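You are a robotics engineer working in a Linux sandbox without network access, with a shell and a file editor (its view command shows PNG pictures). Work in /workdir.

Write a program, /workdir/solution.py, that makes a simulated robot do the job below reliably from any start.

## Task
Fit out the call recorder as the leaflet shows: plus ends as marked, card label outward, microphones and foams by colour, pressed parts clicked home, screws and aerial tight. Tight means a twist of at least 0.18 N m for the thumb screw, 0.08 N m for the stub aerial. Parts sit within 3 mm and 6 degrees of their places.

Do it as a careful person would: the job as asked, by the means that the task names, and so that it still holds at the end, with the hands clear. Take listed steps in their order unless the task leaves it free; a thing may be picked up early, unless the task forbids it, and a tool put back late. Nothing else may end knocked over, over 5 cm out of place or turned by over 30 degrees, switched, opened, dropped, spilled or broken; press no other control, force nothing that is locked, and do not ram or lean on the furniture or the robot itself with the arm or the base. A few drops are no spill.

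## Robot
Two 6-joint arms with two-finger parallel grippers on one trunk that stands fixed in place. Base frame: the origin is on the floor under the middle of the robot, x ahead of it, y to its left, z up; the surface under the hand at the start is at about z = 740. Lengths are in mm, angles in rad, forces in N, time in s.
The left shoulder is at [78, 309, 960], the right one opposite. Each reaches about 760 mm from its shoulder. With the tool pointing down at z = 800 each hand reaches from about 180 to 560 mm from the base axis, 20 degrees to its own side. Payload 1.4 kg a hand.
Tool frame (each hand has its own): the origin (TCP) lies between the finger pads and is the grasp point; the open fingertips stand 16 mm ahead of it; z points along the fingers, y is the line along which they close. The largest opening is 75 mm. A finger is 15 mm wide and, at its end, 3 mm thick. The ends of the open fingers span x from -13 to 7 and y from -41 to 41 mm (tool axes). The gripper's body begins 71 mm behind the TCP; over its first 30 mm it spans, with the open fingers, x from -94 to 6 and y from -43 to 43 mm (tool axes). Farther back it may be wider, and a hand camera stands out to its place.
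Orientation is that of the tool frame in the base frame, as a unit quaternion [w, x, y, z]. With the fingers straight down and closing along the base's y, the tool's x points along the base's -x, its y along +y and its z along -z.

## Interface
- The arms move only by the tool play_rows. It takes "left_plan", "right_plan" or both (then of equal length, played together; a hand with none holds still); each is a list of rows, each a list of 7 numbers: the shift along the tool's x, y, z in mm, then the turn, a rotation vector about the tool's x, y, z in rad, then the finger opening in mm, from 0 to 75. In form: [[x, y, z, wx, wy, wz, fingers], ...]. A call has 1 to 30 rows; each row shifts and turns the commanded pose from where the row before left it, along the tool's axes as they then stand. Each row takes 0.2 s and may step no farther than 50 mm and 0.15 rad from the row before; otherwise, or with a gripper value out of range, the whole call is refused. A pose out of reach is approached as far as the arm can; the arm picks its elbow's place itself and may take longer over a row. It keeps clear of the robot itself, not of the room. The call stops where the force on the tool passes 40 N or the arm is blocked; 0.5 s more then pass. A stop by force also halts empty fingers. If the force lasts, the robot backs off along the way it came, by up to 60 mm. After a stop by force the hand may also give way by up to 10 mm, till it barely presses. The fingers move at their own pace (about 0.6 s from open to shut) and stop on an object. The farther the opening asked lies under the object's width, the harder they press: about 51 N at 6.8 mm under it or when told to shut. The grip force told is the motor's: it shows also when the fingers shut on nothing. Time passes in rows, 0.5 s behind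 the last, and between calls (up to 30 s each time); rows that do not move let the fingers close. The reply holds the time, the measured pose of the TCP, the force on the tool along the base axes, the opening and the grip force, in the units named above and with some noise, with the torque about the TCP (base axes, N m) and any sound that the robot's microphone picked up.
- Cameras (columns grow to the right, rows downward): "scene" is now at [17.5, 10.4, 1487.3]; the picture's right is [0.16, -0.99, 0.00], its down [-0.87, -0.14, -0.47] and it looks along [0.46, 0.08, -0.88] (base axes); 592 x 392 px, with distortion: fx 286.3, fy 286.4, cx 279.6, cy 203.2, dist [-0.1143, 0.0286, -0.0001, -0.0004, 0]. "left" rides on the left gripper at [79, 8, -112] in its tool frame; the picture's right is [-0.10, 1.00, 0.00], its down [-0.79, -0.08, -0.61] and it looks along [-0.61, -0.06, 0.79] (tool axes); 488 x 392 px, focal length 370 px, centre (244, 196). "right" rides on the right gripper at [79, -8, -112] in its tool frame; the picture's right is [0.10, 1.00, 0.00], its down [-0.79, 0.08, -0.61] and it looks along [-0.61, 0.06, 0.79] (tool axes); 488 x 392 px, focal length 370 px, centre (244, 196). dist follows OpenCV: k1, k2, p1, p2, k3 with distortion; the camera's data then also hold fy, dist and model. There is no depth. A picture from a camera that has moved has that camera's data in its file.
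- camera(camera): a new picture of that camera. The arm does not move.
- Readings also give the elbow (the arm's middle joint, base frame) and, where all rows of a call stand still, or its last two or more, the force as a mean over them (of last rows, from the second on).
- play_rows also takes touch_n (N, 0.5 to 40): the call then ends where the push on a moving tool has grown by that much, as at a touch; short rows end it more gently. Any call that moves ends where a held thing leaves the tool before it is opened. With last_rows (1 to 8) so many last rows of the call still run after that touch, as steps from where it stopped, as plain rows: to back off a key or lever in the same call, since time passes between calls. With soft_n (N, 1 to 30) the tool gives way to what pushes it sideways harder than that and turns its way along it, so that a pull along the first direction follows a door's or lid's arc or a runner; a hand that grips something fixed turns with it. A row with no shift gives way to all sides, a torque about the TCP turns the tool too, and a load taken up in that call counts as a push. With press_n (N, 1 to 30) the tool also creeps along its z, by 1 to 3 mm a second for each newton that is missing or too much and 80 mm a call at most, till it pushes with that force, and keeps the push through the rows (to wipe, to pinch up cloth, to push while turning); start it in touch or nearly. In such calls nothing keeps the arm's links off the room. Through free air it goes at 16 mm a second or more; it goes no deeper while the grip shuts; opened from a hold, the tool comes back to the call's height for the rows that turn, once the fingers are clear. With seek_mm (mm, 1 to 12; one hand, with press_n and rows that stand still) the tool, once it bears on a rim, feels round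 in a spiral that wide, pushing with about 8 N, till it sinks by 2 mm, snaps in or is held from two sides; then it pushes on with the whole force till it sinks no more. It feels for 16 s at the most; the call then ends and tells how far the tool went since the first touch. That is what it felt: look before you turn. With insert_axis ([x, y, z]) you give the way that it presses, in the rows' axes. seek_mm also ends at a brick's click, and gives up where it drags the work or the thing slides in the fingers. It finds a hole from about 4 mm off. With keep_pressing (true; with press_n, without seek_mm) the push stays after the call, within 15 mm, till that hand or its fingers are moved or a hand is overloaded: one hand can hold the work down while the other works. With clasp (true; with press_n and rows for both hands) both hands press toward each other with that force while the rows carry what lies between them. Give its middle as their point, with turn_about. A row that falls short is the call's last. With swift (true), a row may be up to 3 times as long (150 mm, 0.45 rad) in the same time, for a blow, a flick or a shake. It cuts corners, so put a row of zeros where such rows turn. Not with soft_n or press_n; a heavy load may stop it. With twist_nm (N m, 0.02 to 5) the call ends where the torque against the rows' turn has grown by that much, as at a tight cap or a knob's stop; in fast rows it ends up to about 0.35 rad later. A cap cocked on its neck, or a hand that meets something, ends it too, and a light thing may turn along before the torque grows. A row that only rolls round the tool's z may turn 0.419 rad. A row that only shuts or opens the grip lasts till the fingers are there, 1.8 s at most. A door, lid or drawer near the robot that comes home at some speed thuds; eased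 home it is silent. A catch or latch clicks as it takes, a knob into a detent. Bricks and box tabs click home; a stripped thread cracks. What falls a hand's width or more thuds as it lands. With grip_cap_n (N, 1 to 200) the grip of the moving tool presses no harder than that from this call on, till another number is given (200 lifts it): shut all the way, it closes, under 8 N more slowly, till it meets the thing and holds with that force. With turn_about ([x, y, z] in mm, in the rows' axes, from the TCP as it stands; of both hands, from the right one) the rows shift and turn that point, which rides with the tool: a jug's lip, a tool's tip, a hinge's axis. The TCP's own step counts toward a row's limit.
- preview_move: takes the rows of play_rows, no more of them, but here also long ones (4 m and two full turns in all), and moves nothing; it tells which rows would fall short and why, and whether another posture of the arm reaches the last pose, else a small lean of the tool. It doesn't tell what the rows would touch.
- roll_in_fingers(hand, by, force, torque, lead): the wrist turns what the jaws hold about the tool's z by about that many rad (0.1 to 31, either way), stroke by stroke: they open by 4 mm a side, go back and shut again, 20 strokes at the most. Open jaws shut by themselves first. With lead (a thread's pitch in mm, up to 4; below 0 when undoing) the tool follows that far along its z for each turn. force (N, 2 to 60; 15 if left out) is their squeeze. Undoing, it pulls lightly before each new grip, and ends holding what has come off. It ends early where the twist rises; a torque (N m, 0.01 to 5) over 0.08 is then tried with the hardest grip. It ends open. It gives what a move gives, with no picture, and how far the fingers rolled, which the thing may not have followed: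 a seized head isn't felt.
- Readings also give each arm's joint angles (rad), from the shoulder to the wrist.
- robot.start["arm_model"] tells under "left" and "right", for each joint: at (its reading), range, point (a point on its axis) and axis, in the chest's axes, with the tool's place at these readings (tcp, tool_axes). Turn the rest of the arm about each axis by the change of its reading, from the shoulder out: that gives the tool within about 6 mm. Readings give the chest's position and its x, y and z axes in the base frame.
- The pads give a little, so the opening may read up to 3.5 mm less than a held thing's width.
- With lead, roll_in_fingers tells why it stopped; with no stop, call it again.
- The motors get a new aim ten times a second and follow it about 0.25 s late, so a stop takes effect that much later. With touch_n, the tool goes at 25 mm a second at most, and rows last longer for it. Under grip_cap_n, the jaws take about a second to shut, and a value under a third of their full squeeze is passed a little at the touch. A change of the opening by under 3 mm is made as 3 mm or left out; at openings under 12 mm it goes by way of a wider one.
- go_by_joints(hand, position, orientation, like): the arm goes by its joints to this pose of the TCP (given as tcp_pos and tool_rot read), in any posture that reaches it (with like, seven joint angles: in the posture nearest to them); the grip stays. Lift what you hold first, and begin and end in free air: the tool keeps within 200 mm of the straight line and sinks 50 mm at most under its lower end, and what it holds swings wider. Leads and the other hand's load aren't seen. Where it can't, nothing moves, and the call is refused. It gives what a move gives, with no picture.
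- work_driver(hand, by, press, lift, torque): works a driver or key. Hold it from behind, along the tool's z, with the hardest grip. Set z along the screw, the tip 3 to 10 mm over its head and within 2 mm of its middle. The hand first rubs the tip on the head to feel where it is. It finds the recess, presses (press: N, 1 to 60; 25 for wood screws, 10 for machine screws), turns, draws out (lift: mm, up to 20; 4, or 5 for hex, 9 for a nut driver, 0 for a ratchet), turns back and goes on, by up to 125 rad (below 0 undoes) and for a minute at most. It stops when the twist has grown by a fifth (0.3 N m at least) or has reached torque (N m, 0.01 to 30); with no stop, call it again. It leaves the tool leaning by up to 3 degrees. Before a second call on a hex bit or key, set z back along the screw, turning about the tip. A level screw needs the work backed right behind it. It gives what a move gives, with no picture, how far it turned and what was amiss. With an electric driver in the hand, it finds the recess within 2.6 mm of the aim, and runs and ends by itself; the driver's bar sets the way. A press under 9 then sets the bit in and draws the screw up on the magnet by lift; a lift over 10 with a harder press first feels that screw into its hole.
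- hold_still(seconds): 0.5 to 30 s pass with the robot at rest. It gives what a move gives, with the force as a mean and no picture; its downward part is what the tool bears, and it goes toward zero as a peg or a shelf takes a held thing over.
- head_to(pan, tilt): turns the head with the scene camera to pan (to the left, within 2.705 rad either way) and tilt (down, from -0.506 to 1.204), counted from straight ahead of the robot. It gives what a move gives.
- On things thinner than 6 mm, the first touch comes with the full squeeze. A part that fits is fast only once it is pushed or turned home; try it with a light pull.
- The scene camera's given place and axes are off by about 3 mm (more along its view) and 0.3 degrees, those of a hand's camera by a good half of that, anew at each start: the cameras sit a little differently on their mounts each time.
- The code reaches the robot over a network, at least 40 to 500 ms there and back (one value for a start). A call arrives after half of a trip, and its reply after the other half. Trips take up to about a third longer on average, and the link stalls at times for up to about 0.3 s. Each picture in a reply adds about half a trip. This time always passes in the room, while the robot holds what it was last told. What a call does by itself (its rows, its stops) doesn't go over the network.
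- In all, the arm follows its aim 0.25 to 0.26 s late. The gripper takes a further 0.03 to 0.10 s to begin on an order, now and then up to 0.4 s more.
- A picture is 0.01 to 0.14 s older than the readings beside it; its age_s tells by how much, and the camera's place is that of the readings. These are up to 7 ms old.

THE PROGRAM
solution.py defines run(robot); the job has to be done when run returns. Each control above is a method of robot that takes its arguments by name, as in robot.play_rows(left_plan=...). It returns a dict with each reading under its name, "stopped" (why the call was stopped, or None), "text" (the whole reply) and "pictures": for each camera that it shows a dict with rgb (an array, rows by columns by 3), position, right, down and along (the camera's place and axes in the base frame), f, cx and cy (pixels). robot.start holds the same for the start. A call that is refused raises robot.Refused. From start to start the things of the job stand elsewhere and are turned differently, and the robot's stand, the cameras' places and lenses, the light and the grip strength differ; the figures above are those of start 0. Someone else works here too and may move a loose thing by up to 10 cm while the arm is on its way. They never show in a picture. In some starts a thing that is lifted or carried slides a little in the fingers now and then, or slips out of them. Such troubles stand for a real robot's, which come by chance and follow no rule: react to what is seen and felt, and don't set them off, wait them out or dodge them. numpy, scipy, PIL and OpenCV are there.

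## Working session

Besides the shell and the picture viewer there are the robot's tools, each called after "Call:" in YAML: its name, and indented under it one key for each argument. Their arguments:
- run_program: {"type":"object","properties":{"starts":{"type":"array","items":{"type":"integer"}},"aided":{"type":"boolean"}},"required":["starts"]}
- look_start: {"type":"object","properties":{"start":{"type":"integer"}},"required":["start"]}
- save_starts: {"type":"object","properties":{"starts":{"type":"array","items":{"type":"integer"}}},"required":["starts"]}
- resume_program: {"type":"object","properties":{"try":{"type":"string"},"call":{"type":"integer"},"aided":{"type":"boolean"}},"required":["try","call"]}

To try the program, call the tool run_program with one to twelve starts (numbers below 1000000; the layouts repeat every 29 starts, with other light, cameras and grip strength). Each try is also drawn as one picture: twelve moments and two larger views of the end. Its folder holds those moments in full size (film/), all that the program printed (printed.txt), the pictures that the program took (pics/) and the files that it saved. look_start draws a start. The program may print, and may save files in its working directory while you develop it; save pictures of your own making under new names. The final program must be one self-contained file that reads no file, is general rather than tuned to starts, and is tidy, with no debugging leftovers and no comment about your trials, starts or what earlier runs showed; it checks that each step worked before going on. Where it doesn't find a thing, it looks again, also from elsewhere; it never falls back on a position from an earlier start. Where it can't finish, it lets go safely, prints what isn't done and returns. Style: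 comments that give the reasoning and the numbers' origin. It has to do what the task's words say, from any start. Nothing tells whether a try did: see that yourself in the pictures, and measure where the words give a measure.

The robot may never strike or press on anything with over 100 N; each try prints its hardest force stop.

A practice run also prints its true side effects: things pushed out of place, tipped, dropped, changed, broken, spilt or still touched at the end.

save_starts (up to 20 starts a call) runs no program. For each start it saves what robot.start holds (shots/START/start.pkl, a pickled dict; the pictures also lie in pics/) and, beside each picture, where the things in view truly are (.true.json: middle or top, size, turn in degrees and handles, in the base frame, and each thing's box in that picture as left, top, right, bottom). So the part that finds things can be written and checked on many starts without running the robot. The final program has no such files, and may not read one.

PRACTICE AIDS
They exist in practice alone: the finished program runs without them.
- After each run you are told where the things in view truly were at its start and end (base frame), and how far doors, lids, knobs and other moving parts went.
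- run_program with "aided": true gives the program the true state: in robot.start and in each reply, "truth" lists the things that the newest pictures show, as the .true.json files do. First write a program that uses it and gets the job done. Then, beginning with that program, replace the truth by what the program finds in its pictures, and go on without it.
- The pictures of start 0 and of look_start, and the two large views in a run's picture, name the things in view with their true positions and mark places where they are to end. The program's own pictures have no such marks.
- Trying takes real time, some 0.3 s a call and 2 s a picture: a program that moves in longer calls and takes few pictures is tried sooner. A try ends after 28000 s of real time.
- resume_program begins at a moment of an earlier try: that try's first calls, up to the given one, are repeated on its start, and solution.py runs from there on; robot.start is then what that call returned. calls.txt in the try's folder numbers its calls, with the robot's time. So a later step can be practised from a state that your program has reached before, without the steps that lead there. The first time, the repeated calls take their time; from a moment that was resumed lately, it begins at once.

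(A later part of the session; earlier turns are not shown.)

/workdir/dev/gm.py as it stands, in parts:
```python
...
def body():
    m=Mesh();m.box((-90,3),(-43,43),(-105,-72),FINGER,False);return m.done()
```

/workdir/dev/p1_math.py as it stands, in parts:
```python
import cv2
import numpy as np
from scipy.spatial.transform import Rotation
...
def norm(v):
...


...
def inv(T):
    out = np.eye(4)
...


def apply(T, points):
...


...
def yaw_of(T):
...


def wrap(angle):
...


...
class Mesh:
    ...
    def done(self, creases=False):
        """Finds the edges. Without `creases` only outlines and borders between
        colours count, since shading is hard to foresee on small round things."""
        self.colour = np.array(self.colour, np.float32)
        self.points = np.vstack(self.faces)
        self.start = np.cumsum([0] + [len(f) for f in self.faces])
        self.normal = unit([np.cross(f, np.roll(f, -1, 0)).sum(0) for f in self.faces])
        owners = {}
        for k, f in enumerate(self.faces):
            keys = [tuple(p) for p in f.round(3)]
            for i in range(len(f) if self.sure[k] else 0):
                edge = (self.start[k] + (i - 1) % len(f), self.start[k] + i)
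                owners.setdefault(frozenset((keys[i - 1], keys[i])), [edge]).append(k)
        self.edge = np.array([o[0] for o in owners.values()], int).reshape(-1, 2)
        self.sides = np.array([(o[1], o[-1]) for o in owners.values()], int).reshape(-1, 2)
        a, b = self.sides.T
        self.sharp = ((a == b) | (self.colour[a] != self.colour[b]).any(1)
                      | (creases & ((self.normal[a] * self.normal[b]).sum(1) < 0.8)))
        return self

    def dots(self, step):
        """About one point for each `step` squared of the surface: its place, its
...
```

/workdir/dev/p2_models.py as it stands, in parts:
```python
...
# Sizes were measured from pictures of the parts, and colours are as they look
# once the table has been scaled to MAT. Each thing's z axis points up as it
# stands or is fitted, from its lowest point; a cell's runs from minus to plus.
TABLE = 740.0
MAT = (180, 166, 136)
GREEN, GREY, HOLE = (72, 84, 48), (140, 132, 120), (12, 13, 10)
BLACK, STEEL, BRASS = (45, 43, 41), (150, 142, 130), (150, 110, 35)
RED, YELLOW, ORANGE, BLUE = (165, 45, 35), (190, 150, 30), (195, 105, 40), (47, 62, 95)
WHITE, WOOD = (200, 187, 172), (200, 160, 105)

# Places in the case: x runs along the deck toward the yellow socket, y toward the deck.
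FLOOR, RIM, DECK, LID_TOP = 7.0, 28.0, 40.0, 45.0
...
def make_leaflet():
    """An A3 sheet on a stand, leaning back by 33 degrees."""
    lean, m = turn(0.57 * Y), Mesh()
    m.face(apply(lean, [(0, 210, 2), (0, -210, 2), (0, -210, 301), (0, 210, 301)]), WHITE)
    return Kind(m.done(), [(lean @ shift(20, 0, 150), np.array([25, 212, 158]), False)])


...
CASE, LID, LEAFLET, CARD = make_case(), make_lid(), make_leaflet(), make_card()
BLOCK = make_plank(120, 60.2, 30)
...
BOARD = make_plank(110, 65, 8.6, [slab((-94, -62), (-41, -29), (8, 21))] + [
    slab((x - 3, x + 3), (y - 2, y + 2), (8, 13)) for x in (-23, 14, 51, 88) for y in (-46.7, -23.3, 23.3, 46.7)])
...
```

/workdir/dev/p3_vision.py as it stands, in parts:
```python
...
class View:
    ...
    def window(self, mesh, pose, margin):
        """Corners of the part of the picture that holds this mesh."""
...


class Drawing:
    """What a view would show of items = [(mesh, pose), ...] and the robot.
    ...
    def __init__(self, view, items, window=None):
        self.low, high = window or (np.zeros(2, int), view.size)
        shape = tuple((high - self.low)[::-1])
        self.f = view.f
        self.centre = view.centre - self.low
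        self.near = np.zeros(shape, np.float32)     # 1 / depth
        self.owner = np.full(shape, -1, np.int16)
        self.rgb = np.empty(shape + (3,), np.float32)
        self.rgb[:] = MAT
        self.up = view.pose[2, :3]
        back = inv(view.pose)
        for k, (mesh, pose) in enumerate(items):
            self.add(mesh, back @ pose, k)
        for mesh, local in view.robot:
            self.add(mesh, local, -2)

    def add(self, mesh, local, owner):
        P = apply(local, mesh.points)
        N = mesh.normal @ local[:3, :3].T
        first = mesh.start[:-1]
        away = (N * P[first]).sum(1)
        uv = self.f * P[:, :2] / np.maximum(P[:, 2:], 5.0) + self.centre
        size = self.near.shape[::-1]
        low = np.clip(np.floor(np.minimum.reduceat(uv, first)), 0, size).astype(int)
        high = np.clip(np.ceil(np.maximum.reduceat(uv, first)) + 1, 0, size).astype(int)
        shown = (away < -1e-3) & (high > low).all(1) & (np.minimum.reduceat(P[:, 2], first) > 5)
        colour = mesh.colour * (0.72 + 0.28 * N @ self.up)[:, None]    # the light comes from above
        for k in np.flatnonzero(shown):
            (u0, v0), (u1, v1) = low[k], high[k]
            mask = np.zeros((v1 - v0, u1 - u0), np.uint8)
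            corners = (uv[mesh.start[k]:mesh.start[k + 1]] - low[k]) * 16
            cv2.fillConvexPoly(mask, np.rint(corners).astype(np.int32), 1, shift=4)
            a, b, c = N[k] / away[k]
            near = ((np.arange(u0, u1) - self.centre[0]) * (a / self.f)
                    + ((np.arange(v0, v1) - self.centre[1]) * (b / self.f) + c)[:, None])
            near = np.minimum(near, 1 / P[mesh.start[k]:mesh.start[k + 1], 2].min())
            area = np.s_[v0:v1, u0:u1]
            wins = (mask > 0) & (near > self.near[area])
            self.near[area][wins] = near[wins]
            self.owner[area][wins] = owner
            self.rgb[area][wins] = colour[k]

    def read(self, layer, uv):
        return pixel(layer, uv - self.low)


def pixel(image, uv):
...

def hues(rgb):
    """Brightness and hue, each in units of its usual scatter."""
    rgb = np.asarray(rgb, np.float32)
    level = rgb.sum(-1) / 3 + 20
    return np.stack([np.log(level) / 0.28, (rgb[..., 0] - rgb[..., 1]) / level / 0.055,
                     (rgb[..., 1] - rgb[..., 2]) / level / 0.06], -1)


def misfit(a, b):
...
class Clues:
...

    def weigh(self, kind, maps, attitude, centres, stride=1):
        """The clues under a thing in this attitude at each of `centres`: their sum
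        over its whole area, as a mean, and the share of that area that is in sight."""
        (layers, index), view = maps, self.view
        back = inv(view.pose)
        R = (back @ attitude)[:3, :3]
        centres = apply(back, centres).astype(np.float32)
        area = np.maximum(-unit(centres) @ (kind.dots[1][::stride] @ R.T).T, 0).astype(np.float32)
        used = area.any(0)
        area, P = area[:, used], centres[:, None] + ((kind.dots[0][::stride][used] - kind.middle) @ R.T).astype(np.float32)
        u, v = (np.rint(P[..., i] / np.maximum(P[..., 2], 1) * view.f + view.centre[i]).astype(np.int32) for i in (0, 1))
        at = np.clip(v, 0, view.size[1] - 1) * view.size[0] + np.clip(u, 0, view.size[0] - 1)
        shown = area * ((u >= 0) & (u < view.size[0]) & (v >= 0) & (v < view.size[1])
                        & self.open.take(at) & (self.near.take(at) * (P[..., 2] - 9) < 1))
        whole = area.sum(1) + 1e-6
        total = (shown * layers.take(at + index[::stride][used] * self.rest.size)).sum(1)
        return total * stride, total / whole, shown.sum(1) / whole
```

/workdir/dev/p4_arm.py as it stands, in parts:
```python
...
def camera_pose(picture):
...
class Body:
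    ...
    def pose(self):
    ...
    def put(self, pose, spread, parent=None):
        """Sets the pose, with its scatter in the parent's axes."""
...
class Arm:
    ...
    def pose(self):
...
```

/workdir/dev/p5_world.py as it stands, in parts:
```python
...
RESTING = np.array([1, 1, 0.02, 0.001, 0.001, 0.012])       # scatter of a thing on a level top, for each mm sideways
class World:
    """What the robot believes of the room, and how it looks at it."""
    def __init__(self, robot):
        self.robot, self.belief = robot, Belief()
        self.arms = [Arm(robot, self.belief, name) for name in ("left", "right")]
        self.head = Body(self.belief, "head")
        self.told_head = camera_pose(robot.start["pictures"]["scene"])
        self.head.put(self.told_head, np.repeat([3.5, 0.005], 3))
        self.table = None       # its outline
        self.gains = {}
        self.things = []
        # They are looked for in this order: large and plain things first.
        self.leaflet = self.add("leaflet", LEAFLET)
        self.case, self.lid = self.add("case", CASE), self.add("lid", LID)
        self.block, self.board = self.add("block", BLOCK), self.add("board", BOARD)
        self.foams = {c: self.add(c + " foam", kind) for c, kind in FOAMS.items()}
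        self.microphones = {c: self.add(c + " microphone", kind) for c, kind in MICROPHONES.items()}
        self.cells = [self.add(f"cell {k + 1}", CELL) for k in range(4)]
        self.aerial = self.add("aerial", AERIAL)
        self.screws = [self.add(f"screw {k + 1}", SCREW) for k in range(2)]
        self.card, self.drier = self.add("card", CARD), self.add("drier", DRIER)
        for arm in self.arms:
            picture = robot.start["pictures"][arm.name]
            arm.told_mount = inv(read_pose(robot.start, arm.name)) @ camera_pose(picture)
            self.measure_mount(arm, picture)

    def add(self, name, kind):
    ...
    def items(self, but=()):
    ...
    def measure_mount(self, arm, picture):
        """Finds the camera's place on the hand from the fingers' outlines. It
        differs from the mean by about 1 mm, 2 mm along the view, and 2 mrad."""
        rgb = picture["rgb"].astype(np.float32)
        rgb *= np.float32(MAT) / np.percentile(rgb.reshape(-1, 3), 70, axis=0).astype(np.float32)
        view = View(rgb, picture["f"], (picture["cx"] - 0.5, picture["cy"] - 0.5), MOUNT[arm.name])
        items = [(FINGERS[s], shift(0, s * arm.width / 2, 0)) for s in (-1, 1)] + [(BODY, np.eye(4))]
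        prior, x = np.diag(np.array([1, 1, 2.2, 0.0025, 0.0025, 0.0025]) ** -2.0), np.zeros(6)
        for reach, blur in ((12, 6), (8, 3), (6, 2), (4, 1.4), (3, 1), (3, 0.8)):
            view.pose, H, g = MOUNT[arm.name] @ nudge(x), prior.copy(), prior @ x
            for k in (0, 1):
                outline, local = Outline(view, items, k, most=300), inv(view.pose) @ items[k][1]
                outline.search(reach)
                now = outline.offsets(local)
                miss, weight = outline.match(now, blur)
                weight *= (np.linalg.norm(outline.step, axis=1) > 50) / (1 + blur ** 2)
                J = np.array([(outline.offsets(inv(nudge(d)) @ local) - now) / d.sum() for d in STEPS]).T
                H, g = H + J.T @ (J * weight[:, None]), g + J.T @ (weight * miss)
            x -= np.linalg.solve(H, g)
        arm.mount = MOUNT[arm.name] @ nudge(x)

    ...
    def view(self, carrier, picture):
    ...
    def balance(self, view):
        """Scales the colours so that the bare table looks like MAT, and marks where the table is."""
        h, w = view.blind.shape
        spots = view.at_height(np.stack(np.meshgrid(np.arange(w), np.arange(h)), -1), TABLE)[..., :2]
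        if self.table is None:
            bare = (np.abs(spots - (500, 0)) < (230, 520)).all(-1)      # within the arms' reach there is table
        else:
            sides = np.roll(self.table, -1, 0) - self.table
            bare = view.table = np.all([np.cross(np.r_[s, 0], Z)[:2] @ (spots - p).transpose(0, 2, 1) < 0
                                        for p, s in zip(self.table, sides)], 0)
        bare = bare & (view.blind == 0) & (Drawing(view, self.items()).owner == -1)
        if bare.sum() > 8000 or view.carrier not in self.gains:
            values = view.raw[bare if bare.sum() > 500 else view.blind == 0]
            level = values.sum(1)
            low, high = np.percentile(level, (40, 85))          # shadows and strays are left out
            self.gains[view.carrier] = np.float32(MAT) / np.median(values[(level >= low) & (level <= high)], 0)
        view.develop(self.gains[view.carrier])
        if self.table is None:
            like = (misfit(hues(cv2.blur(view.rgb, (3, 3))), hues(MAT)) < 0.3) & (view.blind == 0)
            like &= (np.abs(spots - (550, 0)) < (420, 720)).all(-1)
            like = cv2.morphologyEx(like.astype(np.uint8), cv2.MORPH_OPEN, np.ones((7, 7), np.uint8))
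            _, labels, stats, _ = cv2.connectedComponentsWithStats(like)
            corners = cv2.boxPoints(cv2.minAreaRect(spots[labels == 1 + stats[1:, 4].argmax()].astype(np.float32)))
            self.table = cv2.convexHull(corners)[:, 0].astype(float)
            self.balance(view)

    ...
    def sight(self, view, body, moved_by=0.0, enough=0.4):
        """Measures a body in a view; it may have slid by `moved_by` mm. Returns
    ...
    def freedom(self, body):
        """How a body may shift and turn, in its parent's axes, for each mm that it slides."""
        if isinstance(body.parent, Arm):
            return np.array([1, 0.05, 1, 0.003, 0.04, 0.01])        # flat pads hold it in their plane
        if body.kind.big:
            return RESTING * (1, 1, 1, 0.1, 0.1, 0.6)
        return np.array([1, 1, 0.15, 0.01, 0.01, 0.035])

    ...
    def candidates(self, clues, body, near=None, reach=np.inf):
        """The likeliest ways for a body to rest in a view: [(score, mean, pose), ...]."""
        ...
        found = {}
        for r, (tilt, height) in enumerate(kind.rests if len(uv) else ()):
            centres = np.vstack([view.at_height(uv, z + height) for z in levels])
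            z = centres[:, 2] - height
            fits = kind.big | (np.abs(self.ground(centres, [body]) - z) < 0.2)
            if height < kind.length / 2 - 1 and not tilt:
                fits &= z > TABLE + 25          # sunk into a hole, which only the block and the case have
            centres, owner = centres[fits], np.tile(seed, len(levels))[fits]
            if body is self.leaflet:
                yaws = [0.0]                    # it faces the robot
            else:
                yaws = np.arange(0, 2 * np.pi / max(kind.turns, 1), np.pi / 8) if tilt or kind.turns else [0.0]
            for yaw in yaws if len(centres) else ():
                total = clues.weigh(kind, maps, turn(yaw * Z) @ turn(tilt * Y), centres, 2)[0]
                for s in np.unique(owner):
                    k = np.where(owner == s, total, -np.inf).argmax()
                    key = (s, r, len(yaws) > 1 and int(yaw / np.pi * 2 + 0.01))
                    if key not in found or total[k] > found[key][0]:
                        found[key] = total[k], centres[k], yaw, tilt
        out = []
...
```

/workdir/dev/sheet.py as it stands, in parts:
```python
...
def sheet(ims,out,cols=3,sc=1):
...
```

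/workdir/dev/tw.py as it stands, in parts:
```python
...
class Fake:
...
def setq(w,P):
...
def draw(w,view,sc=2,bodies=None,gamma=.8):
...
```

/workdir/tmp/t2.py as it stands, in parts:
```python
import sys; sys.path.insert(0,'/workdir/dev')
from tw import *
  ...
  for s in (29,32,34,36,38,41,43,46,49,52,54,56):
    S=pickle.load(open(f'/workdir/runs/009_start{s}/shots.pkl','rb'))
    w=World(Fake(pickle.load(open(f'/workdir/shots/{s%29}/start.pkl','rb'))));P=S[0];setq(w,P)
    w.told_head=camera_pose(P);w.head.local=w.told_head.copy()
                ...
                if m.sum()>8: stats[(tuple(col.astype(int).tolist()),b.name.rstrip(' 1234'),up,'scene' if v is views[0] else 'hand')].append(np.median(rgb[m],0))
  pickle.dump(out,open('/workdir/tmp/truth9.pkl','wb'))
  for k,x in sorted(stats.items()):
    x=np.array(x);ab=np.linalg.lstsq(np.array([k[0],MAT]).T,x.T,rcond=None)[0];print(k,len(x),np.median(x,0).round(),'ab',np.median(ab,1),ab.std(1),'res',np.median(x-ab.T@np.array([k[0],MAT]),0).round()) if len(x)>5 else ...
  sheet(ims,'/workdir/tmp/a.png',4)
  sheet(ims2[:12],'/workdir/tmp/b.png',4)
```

View /workdir/tmp/b.png

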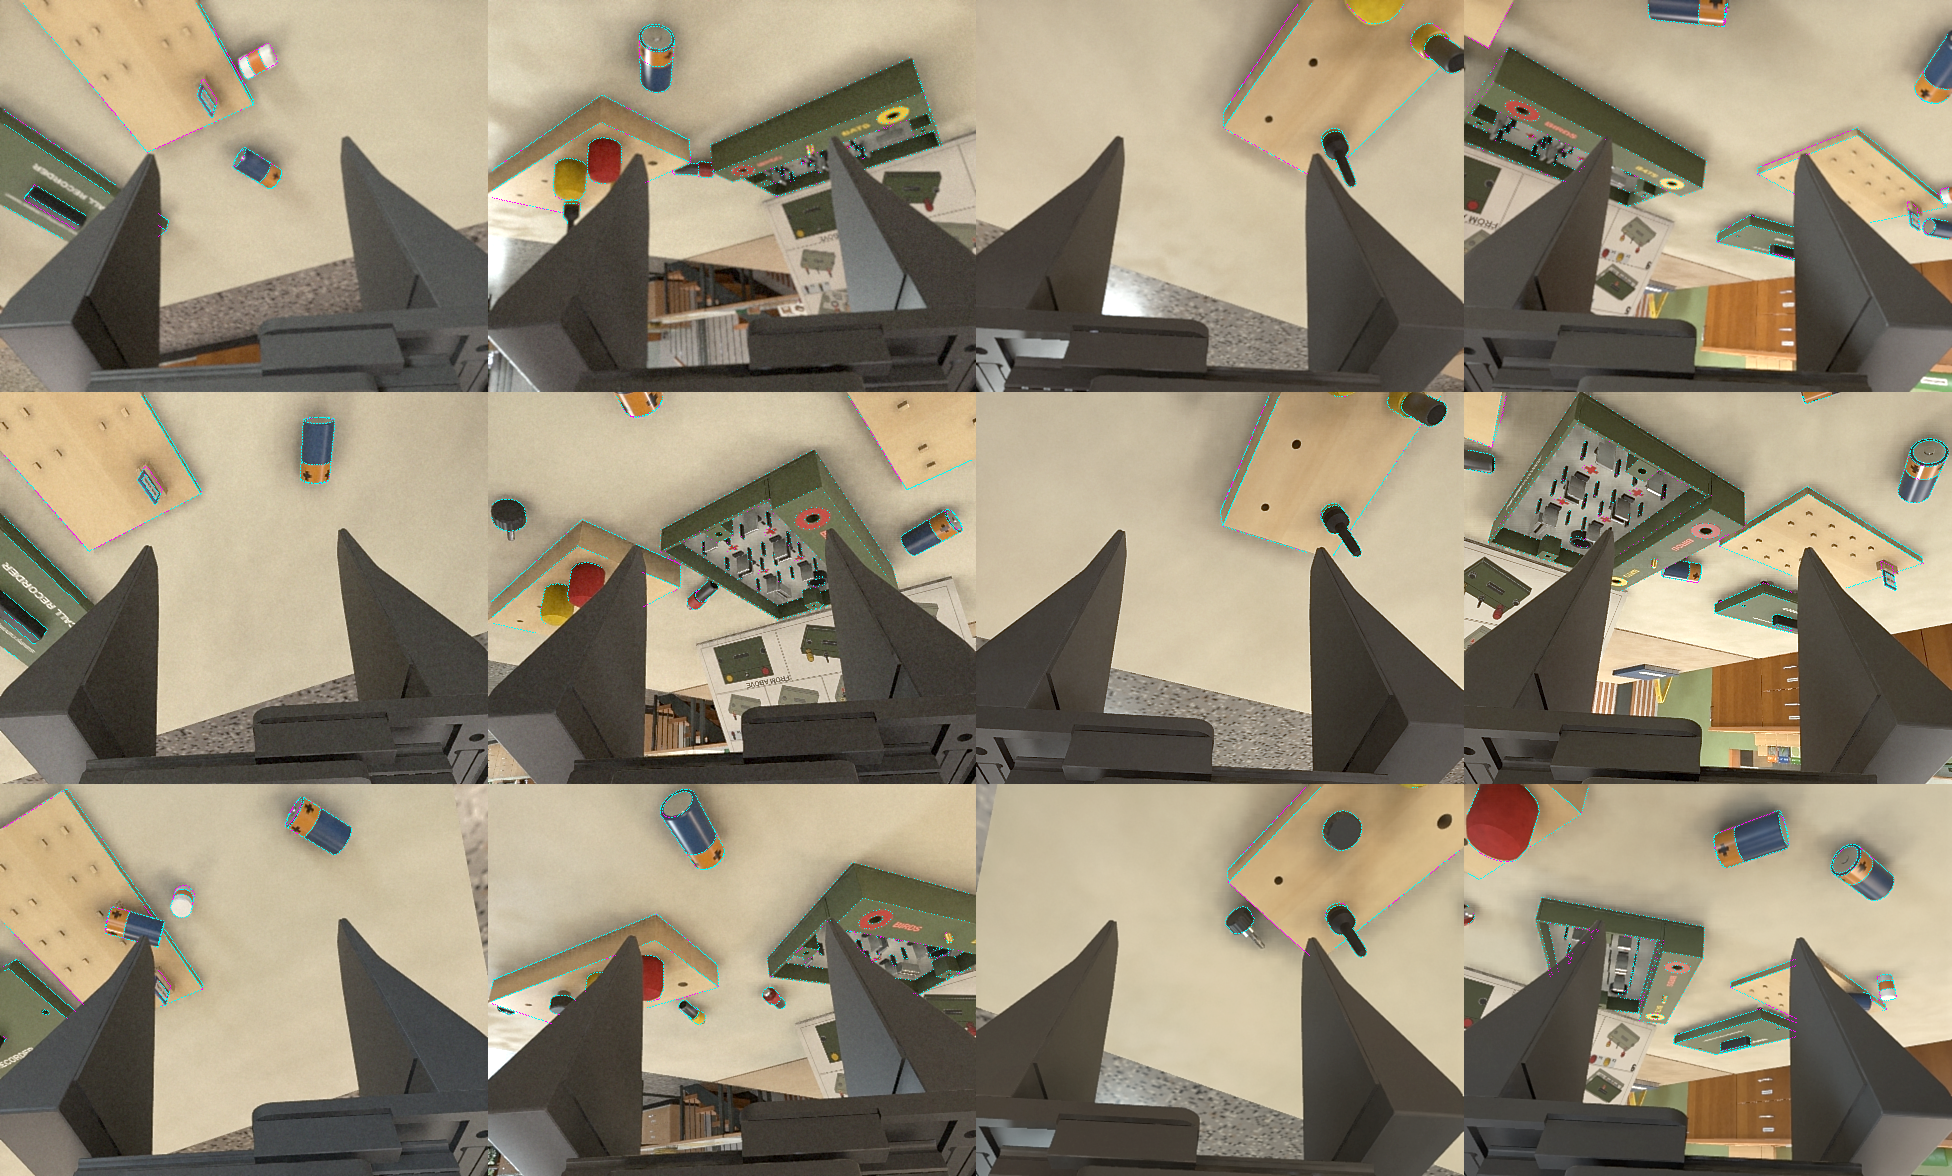

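```bash
cd /workdir && python - <<'E'
import re
s=open('dev/p1_math.py').read()
s=s.replace("self.colour = np.array(self.colour, np.float32)","self.colour = np.array(self.colour)")
s=s.replace("(self.colour[a] != self.colour[b]).any(1)\n                      |","(self.colour[a] != self.colour[b])\n                      |")
open('dev/p1_math.py','w').write(s)
s=open('dev/p2_models.py').read()
a=s.index("MAT = (180");b=s.index("# Places in the case")
s=s[:a]+'''MAT, GREEN, GREY, HOLE, BLACK, STEEL, BRASS, RED, YELLOW, ORANGE, BLUE, WHITE, WOOD = range(13)
PAINTS = np.float32([(180, 166, 136), (80, 84, 55), (106, 101, 89), (18, 17, 14), (46, 44, 40), (118, 113, 103),
                     (140, 100, 42), (145, 44, 35), (180, 142, 32), (165, 100, 45), (50, 58, 78), (215, 206, 192),
                     (187, 156, 109)])

'''+s[b:]
s=s.replace("once the table has been scaled to MAT.","from above once the table's is scaled to MAT's.")
open('dev/p2_models.py','w').write(s)
s=open('dev/p3_vision.py').read()
s=s.replace("""        self.rgb[:] = MAT
""","""        self.rgb[:] = PAINTS[MAT]
        self.paint = np.full(shape, MAT, np.uint8)
""")
s=s.replace("colour = mesh.colour * (0.72 + 0.28 * N @ self.up)[:, None]","colour = PAINTS[mesh.colour] * (0.64 + 0.36 * N @ self.up)[:, None]")
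s=s.replace("""            self.rgb[area][wins] = colour[k]
""","""            self.rgb[area][wins] = colour[k]
            self.paint[area][wins] = mesh.colour[k]
""")
a=s.index("def hues(");b=s.index("    def weigh(")
s=s[:a]+'''def misfit(rgb, paint):
    """How badly a paint explains each pixel. Shade dims a paint, and blur and
    gloss mix some of the table's colour into it."""
    own, mat = PAINTS[paint], PAINTS[MAT]
    share, spread, mixed, mix_spread = {MAT: (0.95, 0.13, 0, 0), WHITE: (0.85, 0.15, 0.03, 0.04),
                                        WOOD: (0.9, 0.17, 0, 0.02)}.get(paint, (0.78, 0.2, 0.06, 0.08))
    cov = np.outer(own, own) * spread ** 2 + np.outer(mat, mat) * mix_spread ** 2 + np.eye(3) * 3.5 ** 2
    d = (rgb - (share * own + mixed * mat)) @ np.linalg.cholesky(np.linalg.inv(cov)).astype(np.float32)
    return np.log1p(np.minimum(np.einsum("...i,...i", d, d), 50) / 3) + np.float32(np.log(np.linalg.det(cov) / 2e5) / 6)


class Clues:
    """For each pixel, how much better a paint explains it than the things
    that are known already. This finds things anywhere, to a few mm."""

    def __init__(self, view, items, play):
        self.view, self.play = view, np.ones((2 * play + 1,) * 2, np.uint8)
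        smooth = cv2.GaussianBlur(view.rgb, (0, 0), 0.6)
        self.costs = np.array([misfit(smooth, paint) for paint in range(len(PAINTS))])
        self.rest = self.costs[MAT].copy()
        self.near = np.zeros_like(self.rest)
        self.open = (view.blind == 0) & view.table
        self.explain(items)

    def explain(self, items, window=None):
        """Takes known things into account; they may be drawn `play` px off."""
        drawing = Drawing(self.view, items, window)
        (u, v), (h, w) = drawing.low, drawing.near.shape
        area = np.s_[v:v + h, u:u + w]
        for paint in np.unique(drawing.paint):
            there = cv2.dilate((drawing.paint == paint).astype(np.uint8), self.play) > 0
            np.minimum(self.rest[area], self.costs[paint][area], out=self.rest[area], where=there)
        self.near[area] = np.maximum(self.near[area], drawing.near)
        self.open[area] &= cv2.dilate((drawing.owner == -2).astype(np.uint8), np.ones((5, 5), np.uint8)) == 0

    def maps(self, kind):
        paints, index = np.unique(kind.dots[2], return_inverse=True)
        return (self.rest - self.costs[paints]) * self.open, index

'''+s[b:]
open('dev/p3_vision.py','w').write(s)
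s=open('dev/p5_world.py').read()
s=s.replace("np.float32(MAT)","PAINTS[MAT]").replace("misfit(hues(cv2.blur(view.rgb, (3, 3))), hues(MAT)) < 0.3","misfit(cv2.blur(view.rgb, (3, 3)), MAT) < 0.8")
open('dev/p5_world.py','w').write(s)
E
cat > tmp/t1.py <<'E'
import sys; sys.path.insert(0,'/workdir/dev')
from tw import *
ims=[];TR=pickle.load(open('/workdir/tmp/truth9.pkl','rb'))
for s in list(map(int,sys.argv[1:])) or TR:
    S=pickle.load(open(f'/workdir/runs/009_start{s}/shots.pkl','rb'))
    t=time.time();w=World(Fake(pickle.load(open(f'/workdir/shots/{s%29}/start.pkl','rb'))));P=S[0];setq(w,P)
    w.told_head=camera_pose(P);w.head.local=w.told_head.copy()
    v=w.view(w.head,P);line=f'{s}'
    clues=Clues(v,[],1)
    for b in w.things:
        c=w.candidates(clues,b)
        if not c: line+=f' | {b.name} NONE';continue
        b.put(c[0][2],w.freedom(b)*5)
        sup=w.sight(v,b,enough=.25) if b.kind.big else 0
        clues.explain(w.items(),v.window(b.kind.mesh,b.pose,4))
        if b is w.leaflet: line+=f' leaf {c[0][1]:.2f} {sup:.2f}';continue
        T=min([T for n,T in TR[s][1].items() if n.rstrip('1234')==b.name.rstrip('1234')],key=lambda T:norm(apply(T,b.kind.middle)-b.centre))
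        e=norm(apply(T,b.kind.middle)-b.centre);ang=np.degrees(np.arccos(min(1,T[:3,2]@b.pose[:3,2]))) if not b.kind.turns else np.degrees(abs(wrap(b.kind.turns*(yaw_of(T)-yaw_of(b.pose)))))
        line+=f' {c[0][1]:.1f}' if e<9 and ang<25 else f' | {b.name} {c[0][1]:.2f} e{e:.0f} a{ang:.0f} |'
    print(line,round(time.time()-t,1));im=draw(w,v,1);ims.append(im[40:330,80:560])
sheet(ims,'/workdir/tmp/a.png',4)
E
python tmp/t1.py
```

```text
29 | leaflet NONE 1.3 1.0 1.7 2.2 | red foam 1.55 e4 a90 | | yellow foam 1.59 e5 a90 | 1.4 | yellow microphone 1.11 e391 a94 | 1.9 1.5 1.4 1.4 | aerial 1.58 e403 a90 | | screw 1 1.44 e603 a122 | | screw 2 1.15 e531 a118 | | card 0.26 e610 a175 | 0.3 1.5
32 leaf 0.07 0.00 1.2 1.0 1.8 2.1 | red foam 1.33 e6 a90 | | yellow foam 1.64 e6 a90 | | red microphone 0.84 e221 a149 | | yellow microphone 0.97 e354 a94 | 1.2 1.2 1.2 1.2 | aerial 1.25 e286 a90 | 1.2 | screw 2 0.95 e476 a122 | | card 0.10 e632 a42 | 0.6 1.5
34 | leaflet NONE | case 1.34 e10 a1 | | lid 1.44 e12 a1 | | block 1.72 e10 a0 | | board 2.08 e9 a0 | | red foam 1.50 e9 a90 | | yellow foam 1.63 e11 a90 | | red microphone 0.95 e190 a102 | | yellow microphone 1.07 e295 a64 | | cell 1 1.60 e9 a2 | | cell 2 1.53 e10 a1 | | cell 3 1.26 e11 a7 | | cell 4 0.97 e9 a1 | | aerial 1.39 e540 a90 | | screw 1 1.38 e40 a178 | | screw 2 1.23 e438 a90 | | card 0.19 e619 a141 | 0.3 1.5
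36 leaf 0.04 0.00 1.2 1.6 1.8 2.1 | red foam 1.41 e6 a90 | | yellow foam 1.62 e5 a90 | | red microphone 0.78 e145 a116 | | yellow microphone 1.04 e189 a54 | 1.5 1.5 1.2 0.7 | aerial 1.14 e385 a98 | 1.4 | screw 2 1.15 e418 a39 | | card 0.11 e837 a79 | 0.6 1.5
38 leaf 0.33 0.30 1.4 1.6 1.8 2.0 | red foam 1.46 e8 a90 | | yellow foam 1.72 e7 a90 | 1.3 | yellow microphone 0.63 e10 a94 | 1.5 1.5 1.1 0.8 | aerial 1.28 e372 a0 | 1.4 1.4 | card 0.10 e505 a156 | 0.3 1.5
41 leaf 0.01 0.00 1.3 1.4 | block 1.72 e508 a1 | | board 1.79 e550 a3 | | red foam 1.60 e29 a90 | | yellow foam 1.67 e30 a90 | | red microphone 1.14 e297 a109 | | yellow microphone 1.08 e267 a54 | 1.8 1.5 1.2 | cell 4 0.95 e9 a8 | | aerial 1.45 e311 a98 | | screw 1 1.44 e417 a90 | | screw 2 1.25 e362 a90 | | card 0.25 e748 a72 | 0.7 1.4
43 leaf 0.14 0.00 1.3 1.7 1.8 2.3 | red foam 1.43 e5 a90 | | yellow foam 1.63 e5 a90 | | red microphone 0.92 e331 a95 | | yellow microphone 0.88 e326 a30 | 1.5 1.5 1.4 1.2 | aerial 1.23 e391 a98 | | screw 1 1.15 e479 a120 | 1.3 | card 0.30 e583 a97 | | drier 0.49 e392 a90 | 1.5
46 leaf 0.10 0.25 | case 1.35 e21 a0 | | lid 1.71 e27 a1 | | block 1.77 e21 a1 | | board 2.22 e24 a0 | | red foam 1.56 e22 a90 | | yellow foam 1.69 e23 a90 | | red microphone 0.96 e24 a4 | | yellow microphone 1.14 e21 a3 | | cell 1 1.42 e23 a1 | | cell 2 1.37 e26 a4 | | cell 3 1.11 e25 a1 | | cell 4 1.15 e24 a1 | | aerial 1.27 e403 a90 | | screw 1 1.30 e21 a1 | | screw 2 1.43 e21 a4 | | card 0.09 e587 a22 | | drier 0.95 e22 a0 | 1.4
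49 leaf -0.66 0.00 0.4 | lid 0.41 e287 a179 | | block 1.88 e12 a0 | | board 2.27 e12 a0 | | red foam 1.46 e13 a90 | | yellow foam 1.67 e14 a90 | | red microphone 0.91 e290 a75 | | yellow microphone 0.49 e140 a94 | 1.7 1.6 | cell 3 1.31 e10 a6 | | cell 4 1.07 e13 a2 | | aerial 0.64 e397 a90 | | screw 1 1.11 e12 a2 | | screw 2 1.22 e10 a19 | | card 0.14 e737 a65 | | drier 0.74 e16 a0 | 1.4
52 leaf 0.46 0.30 | case 1.31 e9 a0 | | lid 1.62 e12 a0 | 1.8 2.2 | red foam 1.60 e8 a90 | | yellow foam 1.69 e9 a90 | 0.7 0.6 | cell 1 1.35 e9 a2 | 1.2 | cell 3 1.02 e10 a0 | | cell 4 0.48 e10 a2 | | aerial 1.27 e321 a90 | 1.3 | screw 2 1.04 e465 a2 | | card 0.15 e749 a64 | 0.5 1.2
54 leaf 0.14 0.00 1.4 1.9 | block 1.71 e545 a21 | | board 1.78 e556 a20 | | red foam 1.74 e30 a90 | | yellow foam 1.83 e30 a90 | 1.1 | yellow microphone 0.88 e319 a43 | 1.5 1.4 1.2 0.9 | aerial 1.45 e444 a90 | | screw 1 1.33 e458 a90 | | screw 2 1.26 e535 a90 | | card 0.30 e743 a77 | 0.9 1.2
56 leaf 0.03 0.00 | case 1.34 e11 a0 | 1.2 | block 1.85 e10 a1 | 2.1 1.7 | yellow foam 1.63 e12 a90 | | red microphone 0.98 e377 a11 | | yellow microphone 1.14 e291 a90 | 1.5 1.5 1.4 1.2 | aerial 1.49 e568 a90 | | screw 1 1.32 e409 a96 | | screw 2 1.28 e374 a104 | | card 0.22 e740 a9 | | drier 0.76 e9 a0 | 1.2
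```

```bash
cd /workdir && python - <<'E'
s=open('dev/p2_models.py').read()
s=s.replace("WHITE, WOOD = range(13)","WHITE, WOOD, PRINT = range(14)").replace("(187, 156, 109)])","(187, 156, 109), (178, 170, 156)])")
s=s.replace("(0, 210, 301)]), WHITE)","(0, 210, 301)]), PRINT)")
open('dev/p2_models.py','w').write(s)
s=open('dev/p3_vision.py').read()
s=s.replace("""{MAT: (0.95, 0.13, 0, 0), WHITE: (0.85, 0.15, 0.03, 0.04),
                                        WOOD: (0.9, 0.17, 0, 0.02)}""","""{MAT: (0.95, 0.13, 0, 0), WHITE: (0.85, 0.15, 0.03, 0.04),
                                        WOOD: (0.9, 0.17, 0, 0.02), PRINT: (0.8, 0.25, 0, 0)}""")
s=s.replace("""        self.open[area] &= cv2.dilate((drawing.owner == -2).astype(np.uint8), np.ones((5, 5), np.uint8)) == 0
""","""        # The leaflet shows pictures of the very things that are looked for.
        covered = (drawing.owner == -2) | (drawing.paint == PRINT)
        self.open[area] &= cv2.dilate(covered.astype(np.uint8), np.ones((5, 5), np.uint8)) == 0
""")
s=s.replace("""    def maps(self, kind):""","""    def copy(self):
        twin = copy.copy(self)
        twin.rest, twin.near, twin.open = self.rest.copy(), self.near.copy(), self.open.copy()
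        return twin

    def maps(self, kind):""")
open('dev/p3_vision.py','w').write(s)
s=open('dev/p1_math.py').read()
s=s.replace("import cv2\n","import copy\n\nimport cv2\n")
open('dev/p1_math.py','w').write(s)
s=open('dev/p5_world.py').read()
s=s.replace("""        self.leaflet = self.add("leaflet", LEAFLET)
        self.case, self.lid = self.add("case", CASE), self.add("lid", LID)
        self.block, self.board = self.add("block", BLOCK), self.add("board", BOARD)
""","""        self.case, self.lid = self.add("case", CASE), self.add("lid", LID)
        self.board, self.block = self.add("board", BOARD), self.add("block", BLOCK)
        self.leaflet = self.add("leaflet", LEAFLET)
""")
s=s.replace("""        if body.kind.big:
            return RESTING""","""        if body is self.leaflet:
            return np.array([2, 2, 0.5, 0.001, 0.004, 0.01])        # its stand isn't known exactly
        if body.kind.big:
            return RESTING""")
open('dev/p5_world.py','w').write(s)
E
python tmp/t1.py
```

```text
29 1.3 1.0 2.2 1.7 leaf 0.03 0.00 | red foam 1.55 e4 a90 | | yellow foam 1.59 e5 a90 | 1.4 | yellow microphone 0.96 e452 a94 | 1.9 1.5 1.4 1.4 | aerial 1.18 e503 a90 | 1.5 1.0 | card 0.08 e531 a59 | 0.3 1.4
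32 1.2 1.0 2.1 1.7 leaf 0.12 0.00 | red foam 1.32 e6 a90 | | yellow foam 1.64 e6 a90 | 1.1 | yellow microphone 0.50 e367 a94 | 1.2 1.2 1.2 0.6 | aerial 0.79 e228 a0 | 1.1 | screw 2 0.21 e496 a130 | | card 0.00 e302 a110 | 0.6 1.3
34 | case 1.34 e10 a1 | | lid 1.44 e12 a1 | 2.1 | block 1.72 e10 a0 | leaf 0.03 0.00 | red foam 1.50 e9 a90 | | yellow foam 1.63 e10 a90 | | red microphone 0.78 e343 a78 | | yellow microphone 0.83 e402 a81 | | cell 1 1.60 e9 a2 | | cell 2 1.53 e10 a1 | | cell 3 1.26 e11 a7 | | cell 4 0.97 e9 a1 | | aerial 0.74 e526 a98 | | screw 1 0.59 e496 a90 | | screw 2 0.42 e169 a90 | | card 0.18 e702 a73 | 0.3 1.0
36 1.2 1.6 2.1 1.8 leaf 0.05 0.00 | red foam 1.41 e5 a90 | | yellow foam 1.62 e5 a90 | | red microphone 0.78 e146 a116 | | yellow microphone 0.76 e178 a63 | 1.5 1.5 1.2 0.7 | aerial 1.17 e383 a98 | 1.4 | screw 2 1.15 e417 a39 | | card 0.11 e839 a79 | 0.6 1.0
38 1.4 1.6 2.0 1.8 leaf 0.33 0.00 | red foam 1.48 e5 a90 | | yellow foam 1.73 e5 a90 | 1.3 | yellow microphone 0.64 e11 a94 | 1.5 1.5 1.2 0.8 | aerial 1.02 e294 a0 | 1.4 | screw 2 0.36 e210 a96 | | card 0.07 e493 a19 | | drier 0.82 e437 a90 | 1.1
41 1.3 1.4 2.2 1.7 leaf 0.16 0.33 | red foam 1.52 e4 a90 | | yellow foam 1.60 e4 a90 | | red microphone 0.75 e266 a63 | 0.8 1.8 1.5 1.2 0.7 | aerial 0.33 e211 a0 | 0.5 | screw 2 0.23 e203 a90 | | card 0.24 e691 a47 | 0.7 1.3
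43 1.3 1.7 2.3 1.8 leaf 0.20 0.00 | red foam 1.44 e5 a90 | | yellow foam 1.63 e5 a90 | 0.8 | yellow microphone 0.53 e158 a70 | 1.5 1.5 1.4 1.2 | aerial 0.69 e286 a0 | | screw 1 0.27 e168 a110 | 0.2 | card 0.00 e302 a160 | | drier 0.39 e14 a0 | 1.3
46 1.4 1.7 2.2 1.8 leaf 0.13 0.00 | red foam 1.54 e7 a90 | | yellow foam 1.69 e8 a90 | 1.0 1.1 1.4 1.3 1.1 1.1 | aerial 0.67 e125 a90 | 1.3 | screw 2 0.37 e531 a65 | | card 0.18 e710 a131 | 1.0 1.3
49 1.4 1.7 2.2 1.9 leaf 0.06 0.00 | red foam 1.44 e5 a90 | | yellow foam 1.65 e6 a90 | | red microphone 0.95 e256 a39 | | yellow microphone 0.73 e374 a94 | 1.7 1.6 1.3 1.2 | aerial 1.02 e412 a90 | 1.1 1.2 | card 0.13 e554 a41 | 0.7 1.3
52 1.3 1.6 2.2 1.8 leaf 0.46 0.00 | red foam 1.60 e5 a90 | | yellow foam 1.68 e4 a90 | 0.7 0.6 1.3 1.2 1.0 0.4 | aerial 0.52 e224 a90 | 1.3 1.2 | card 0.00 e538 a50 | | drier 0.87 e525 a24 | 1.2
54 1.4 1.9 2.3 1.7 leaf 0.17 0.25 | red foam 1.68 e6 a90 | | yellow foam 1.78 e8 a90 | 1.1 1.0 1.5 1.4 1.2 0.9 0.7 0.8 0.7 | card 0.00 e446 a88 | 0.9 1.2
56 | case 1.34 e11 a0 | 1.2 2.1 | block 1.85 e10 a1 | leaf 0.15 0.26 | red foam 1.74 e9 a0 | | yellow foam 1.64 e12 a90 | | red microphone 0.95 e11 a5 | | yellow microphone 1.05 e13 a0 | 1.5 1.5 1.4 1.2 | aerial 0.80 e212 a90 | | screw 1 1.18 e10 a19 | | screw 2 0.70 e9 a0 | | card 0.18 e777 a9 | | drier 0.77 e10 a0 | 1.3
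```

View /workdir/tmp/a.png

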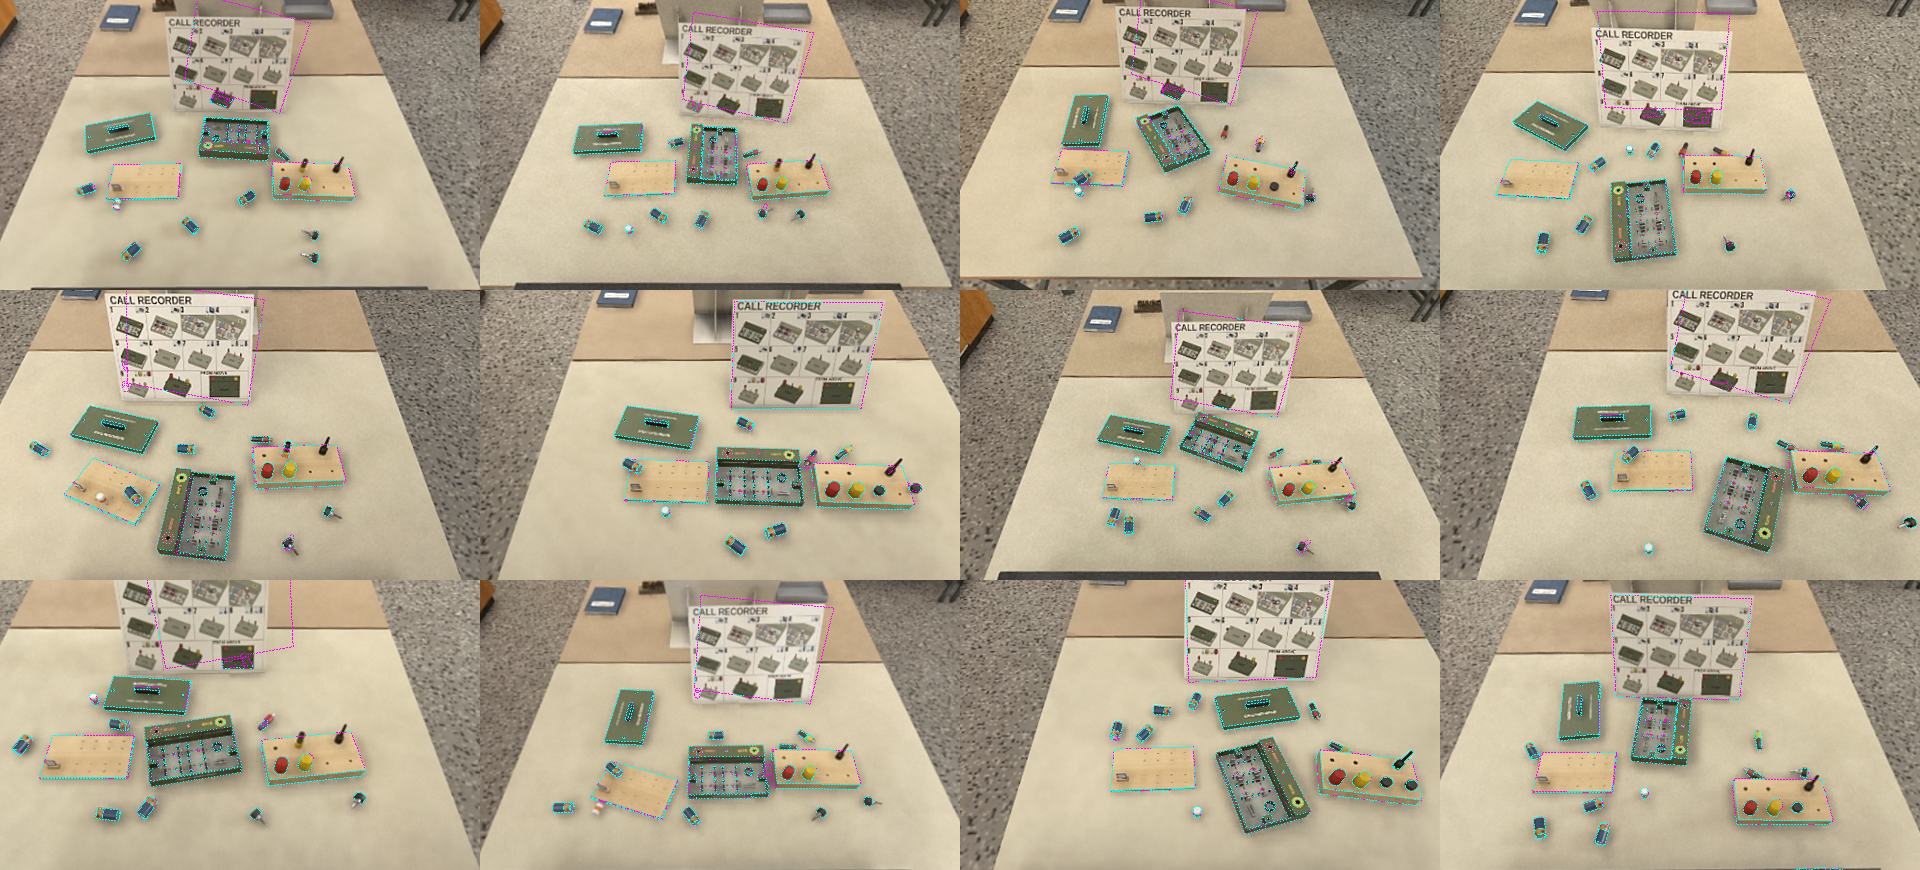

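```bash
cd /workdir && python - <<'E'
s=open('dev/p3_vision.py').read()
s=s.replace(""",
                                        WOOD: (0.9, 0.17, 0, 0.02), PRINT: (0.8, 0.25, 0, 0)}""",""",
                                        WOOD: (0.9, 0.17, 0, 0.02)}""")
s=s.replace("""        self.rest = self.costs[MAT].copy()
""","""        # Print is of any colour; it is told from the smooth table by its fine detail.
        detail = np.abs(cv2.Laplacian(cv2.GaussianBlur(view.tones[..., 0], (0, 0), 1.0), cv2.CV_32F))
        self.costs[PRINT] = 0.8 - np.minimum(cv2.GaussianBlur(detail, (0, 0), 2.5) / 2, 1.2)
        self.rest = self.costs[MAT].copy()
""")
s=s.replace("covered.astype(np.uint8), np.ones((5, 5), np.uint8))","covered.astype(np.uint8), np.ones((7, 7), np.uint8))")
open('dev/p3_vision.py','w').write(s)
s=open('tmp/t1.py').read()
s=s.replace("""        b.put(c[0][2],w.freedom(b)*5)
        sup=w.sight(v,b,enough=.25) if b.kind.big else 0
""","""        c0=clues.copy();b.put(c[0][2],w.freedom(b)*5)
        sup=w.sight(v,b,enough=.25) if b.kind.big and b is not w.leaflet else 0
""").replace("""        e=norm(apply(T,b.kind.middle)-b.centre)""","""        g=np.stack(np.meshgrid(*[np.arange(-4,5,1.)]*2,[0]),-1).reshape(-1,3);T=w.head.pose@inv(TR[s][2])@T;tot,mean,_=c0.weigh(b.kind,c0.maps(b.kind),T,apply(T,b.kind.middle)+g)
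        e=norm(apply(T,b.kind.middle)-b.centre)""").replace("a{ang:.0f} |'","a{ang:.0f} {c[0][0]:.0f}<{tot.max():.0f}|'").replace("if not c:","if b is w.card: continue\n        if not c:")
open('tmp/t1.py','w').write(s)
E
python tmp/t1.py
```

```text
29 1.3 1.0 2.2 1.7 leaf 0.89 0.00 | red foam 1.55 e5 a90 1973<1878| | yellow foam 1.59 e6 a90 2014<1891| | red microphone 0.27 e214 a101 283<0| | yellow microphone 0.25 e391 a94 257<286| 1.9 1.4 1.2 1.1 | aerial 0.83 e295 a0 508<93| 1.0 0.3 0.3 1.1
32 1.2 1.0 2.1 1.7 leaf 1.01 0.00 | red foam 0.86 e6 a90 1099<1072| | yellow foam 1.55 e4 a90 1958<1855| | red microphone 0.29 e569 a131 296<0| | yellow microphone 0.06 e498 a94 62<0| 1.2 1.2 0.9 | cell 4 0.00 e718 a25 0<-239| | aerial 0.79 e230 a0 511<-41| 1.1 | screw 2 0.22 e612 a4 133<29| 0.6 1.0
34 1.3 1.4 2.1 1.7 leaf 0.96 0.00 | red foam 1.50 e1 a90 1911<1862| | yellow foam 1.63 e2 a90 2064<1944| | red microphone 0.95 e191 a124 982<653| | yellow microphone 1.06 e304 a67 1101<491| 1.6 1.5 1.0 | cell 4 0.11 e533 a44 134<-282| | aerial 1.24 e409 a90 1111<366| | screw 1 1.39 e33 a179 1102<1000| | screw 2 0.62 e457 a72 442<418| | drier 0.19 e593 a90 113<10| 1.0
36 1.2 1.6 2.1 1.8 leaf 1.08 0.00 | red foam 0.05 e217 a90 57<0| | yellow foam 0.03 e355 a90 34<0| | red microphone 0.12 e204 a155 117<0| | yellow microphone 0.02 e522 a8 22<0| 1.5 1.5 | cell 3 0.21 e21 a70 270<110| | cell 4 0.08 e34 a80 105<-9| | aerial 1.10 e277 a0 668<39| 1.0 | screw 2 0.07 e226 a157 52<-62| | drier 0.17 e461 a90 94<0| 1.0
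38 1.4 1.6 2.0 1.8 leaf 0.93 0.00 | red foam 1.48 e2 a90 1881<1885| | yellow foam 1.73 e2 a90 2198<2090| 1.3 | yellow microphone 0.64 e8 a94 627<590| 1.5 1.2 0.8 | cell 4 0.00 e139 a50 0<-421| | aerial 1.02 e293 a0 602<506| 1.4 | screw 2 0.36 e210 a96 264<-20| 0.3 1.1
41 1.3 1.4 2.2 1.7 leaf 0.90 0.00 | red foam 1.51 e1 a90 1916<1877| | yellow foam 1.58 e1 a90 1994<1953| | red microphone 0.75 e263 a77 814<0| | yellow microphone 0.25 e439 a89 260<0| 1.5 1.5 0.7 | cell 4 0.06 e487 a107 66<0| | aerial 0.40 e34 a98 293<292| 0.5 | screw 2 0.15 e310 a72 101<-162| 0.7 1.1
43 1.3 1.7 2.3 1.8 leaf 1.01 0.00 | red foam 1.44 e5 a90 1820<1774| | yellow foam 1.63 e5 a90 2058<2007| | red microphone 0.45 e262 a111 477<0| 0.5 1.5 1.5 1.4 1.2 | aerial 0.69 e289 a0 449<200| 0.2 | screw 2 0.05 e380 a13 40<40| | drier 0.39 e13 a0 212<153| 1.0
46 1.4 1.7 2.2 1.8 leaf 0.76 0.00 | red foam 1.54 e1 a90 1927<1892| | yellow foam 1.69 e1 a90 2100<2051| 1.0 1.1 1.4 1.1 | cell 3 0.00 e466 a90 0<-158| | cell 4 0.00 e466 a90 0<-158| | aerial 0.67 e126 a90 588<484| 1.3 | screw 2 0.29 e152 a108 209<114| 1.0 1.1
49 1.4 1.7 2.2 1.9 leaf 0.87 0.00 | red foam 1.44 e6 a90 1836<1773| | yellow foam 1.65 e7 a90 2094<2001| | red microphone 0.44 e486 a107 451<0| 0.4 1.7 1.3 1.2 | cell 4 0.00 e180 a48 0<-112| | aerial 0.68 e298 a0 417<184| 1.1 | screw 2 0.28 e192 a169 203<-89| | drier 0.06 e361 a90 37<0| 1.0
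52 1.3 1.6 2.2 1.8 leaf 1.06 0.00 | red foam 1.60 e3 a90 2027<1979| | yellow foam 1.68 e2 a90 2133<2057| 0.7 0.6 1.3 1.2 1.0 0.4 | aerial 0.52 e221 a90 454<143| 1.3 1.2 0.5 1.1
54 1.4 1.9 2.3 1.7 leaf 0.78 0.00 | red foam 1.67 e4 a90 2103<2002| | yellow foam 1.78 e5 a90 2225<2155| | red microphone 0.67 e146 a32 692<0| | yellow microphone 0.39 e19 a168 412<257| 1.5 1.4 1.2 | cell 4 0.00 e300 a42 0<0| 0.7 0.8 0.7 0.9 1.0
56 1.3 1.2 2.1 1.9 leaf 0.92 0.00 1.7 | yellow foam 1.63 e7 a90 2082<2000| | red microphone 0.96 e354 a133 991<947| | yellow microphone 1.15 e282 a89 1181<987| 1.4 1.5 1.4 1.2 | aerial 1.15 e434 a98 1029<258| 1.2 | screw 2 0.87 e402 a12 604<-58| 0.8 1.1
```

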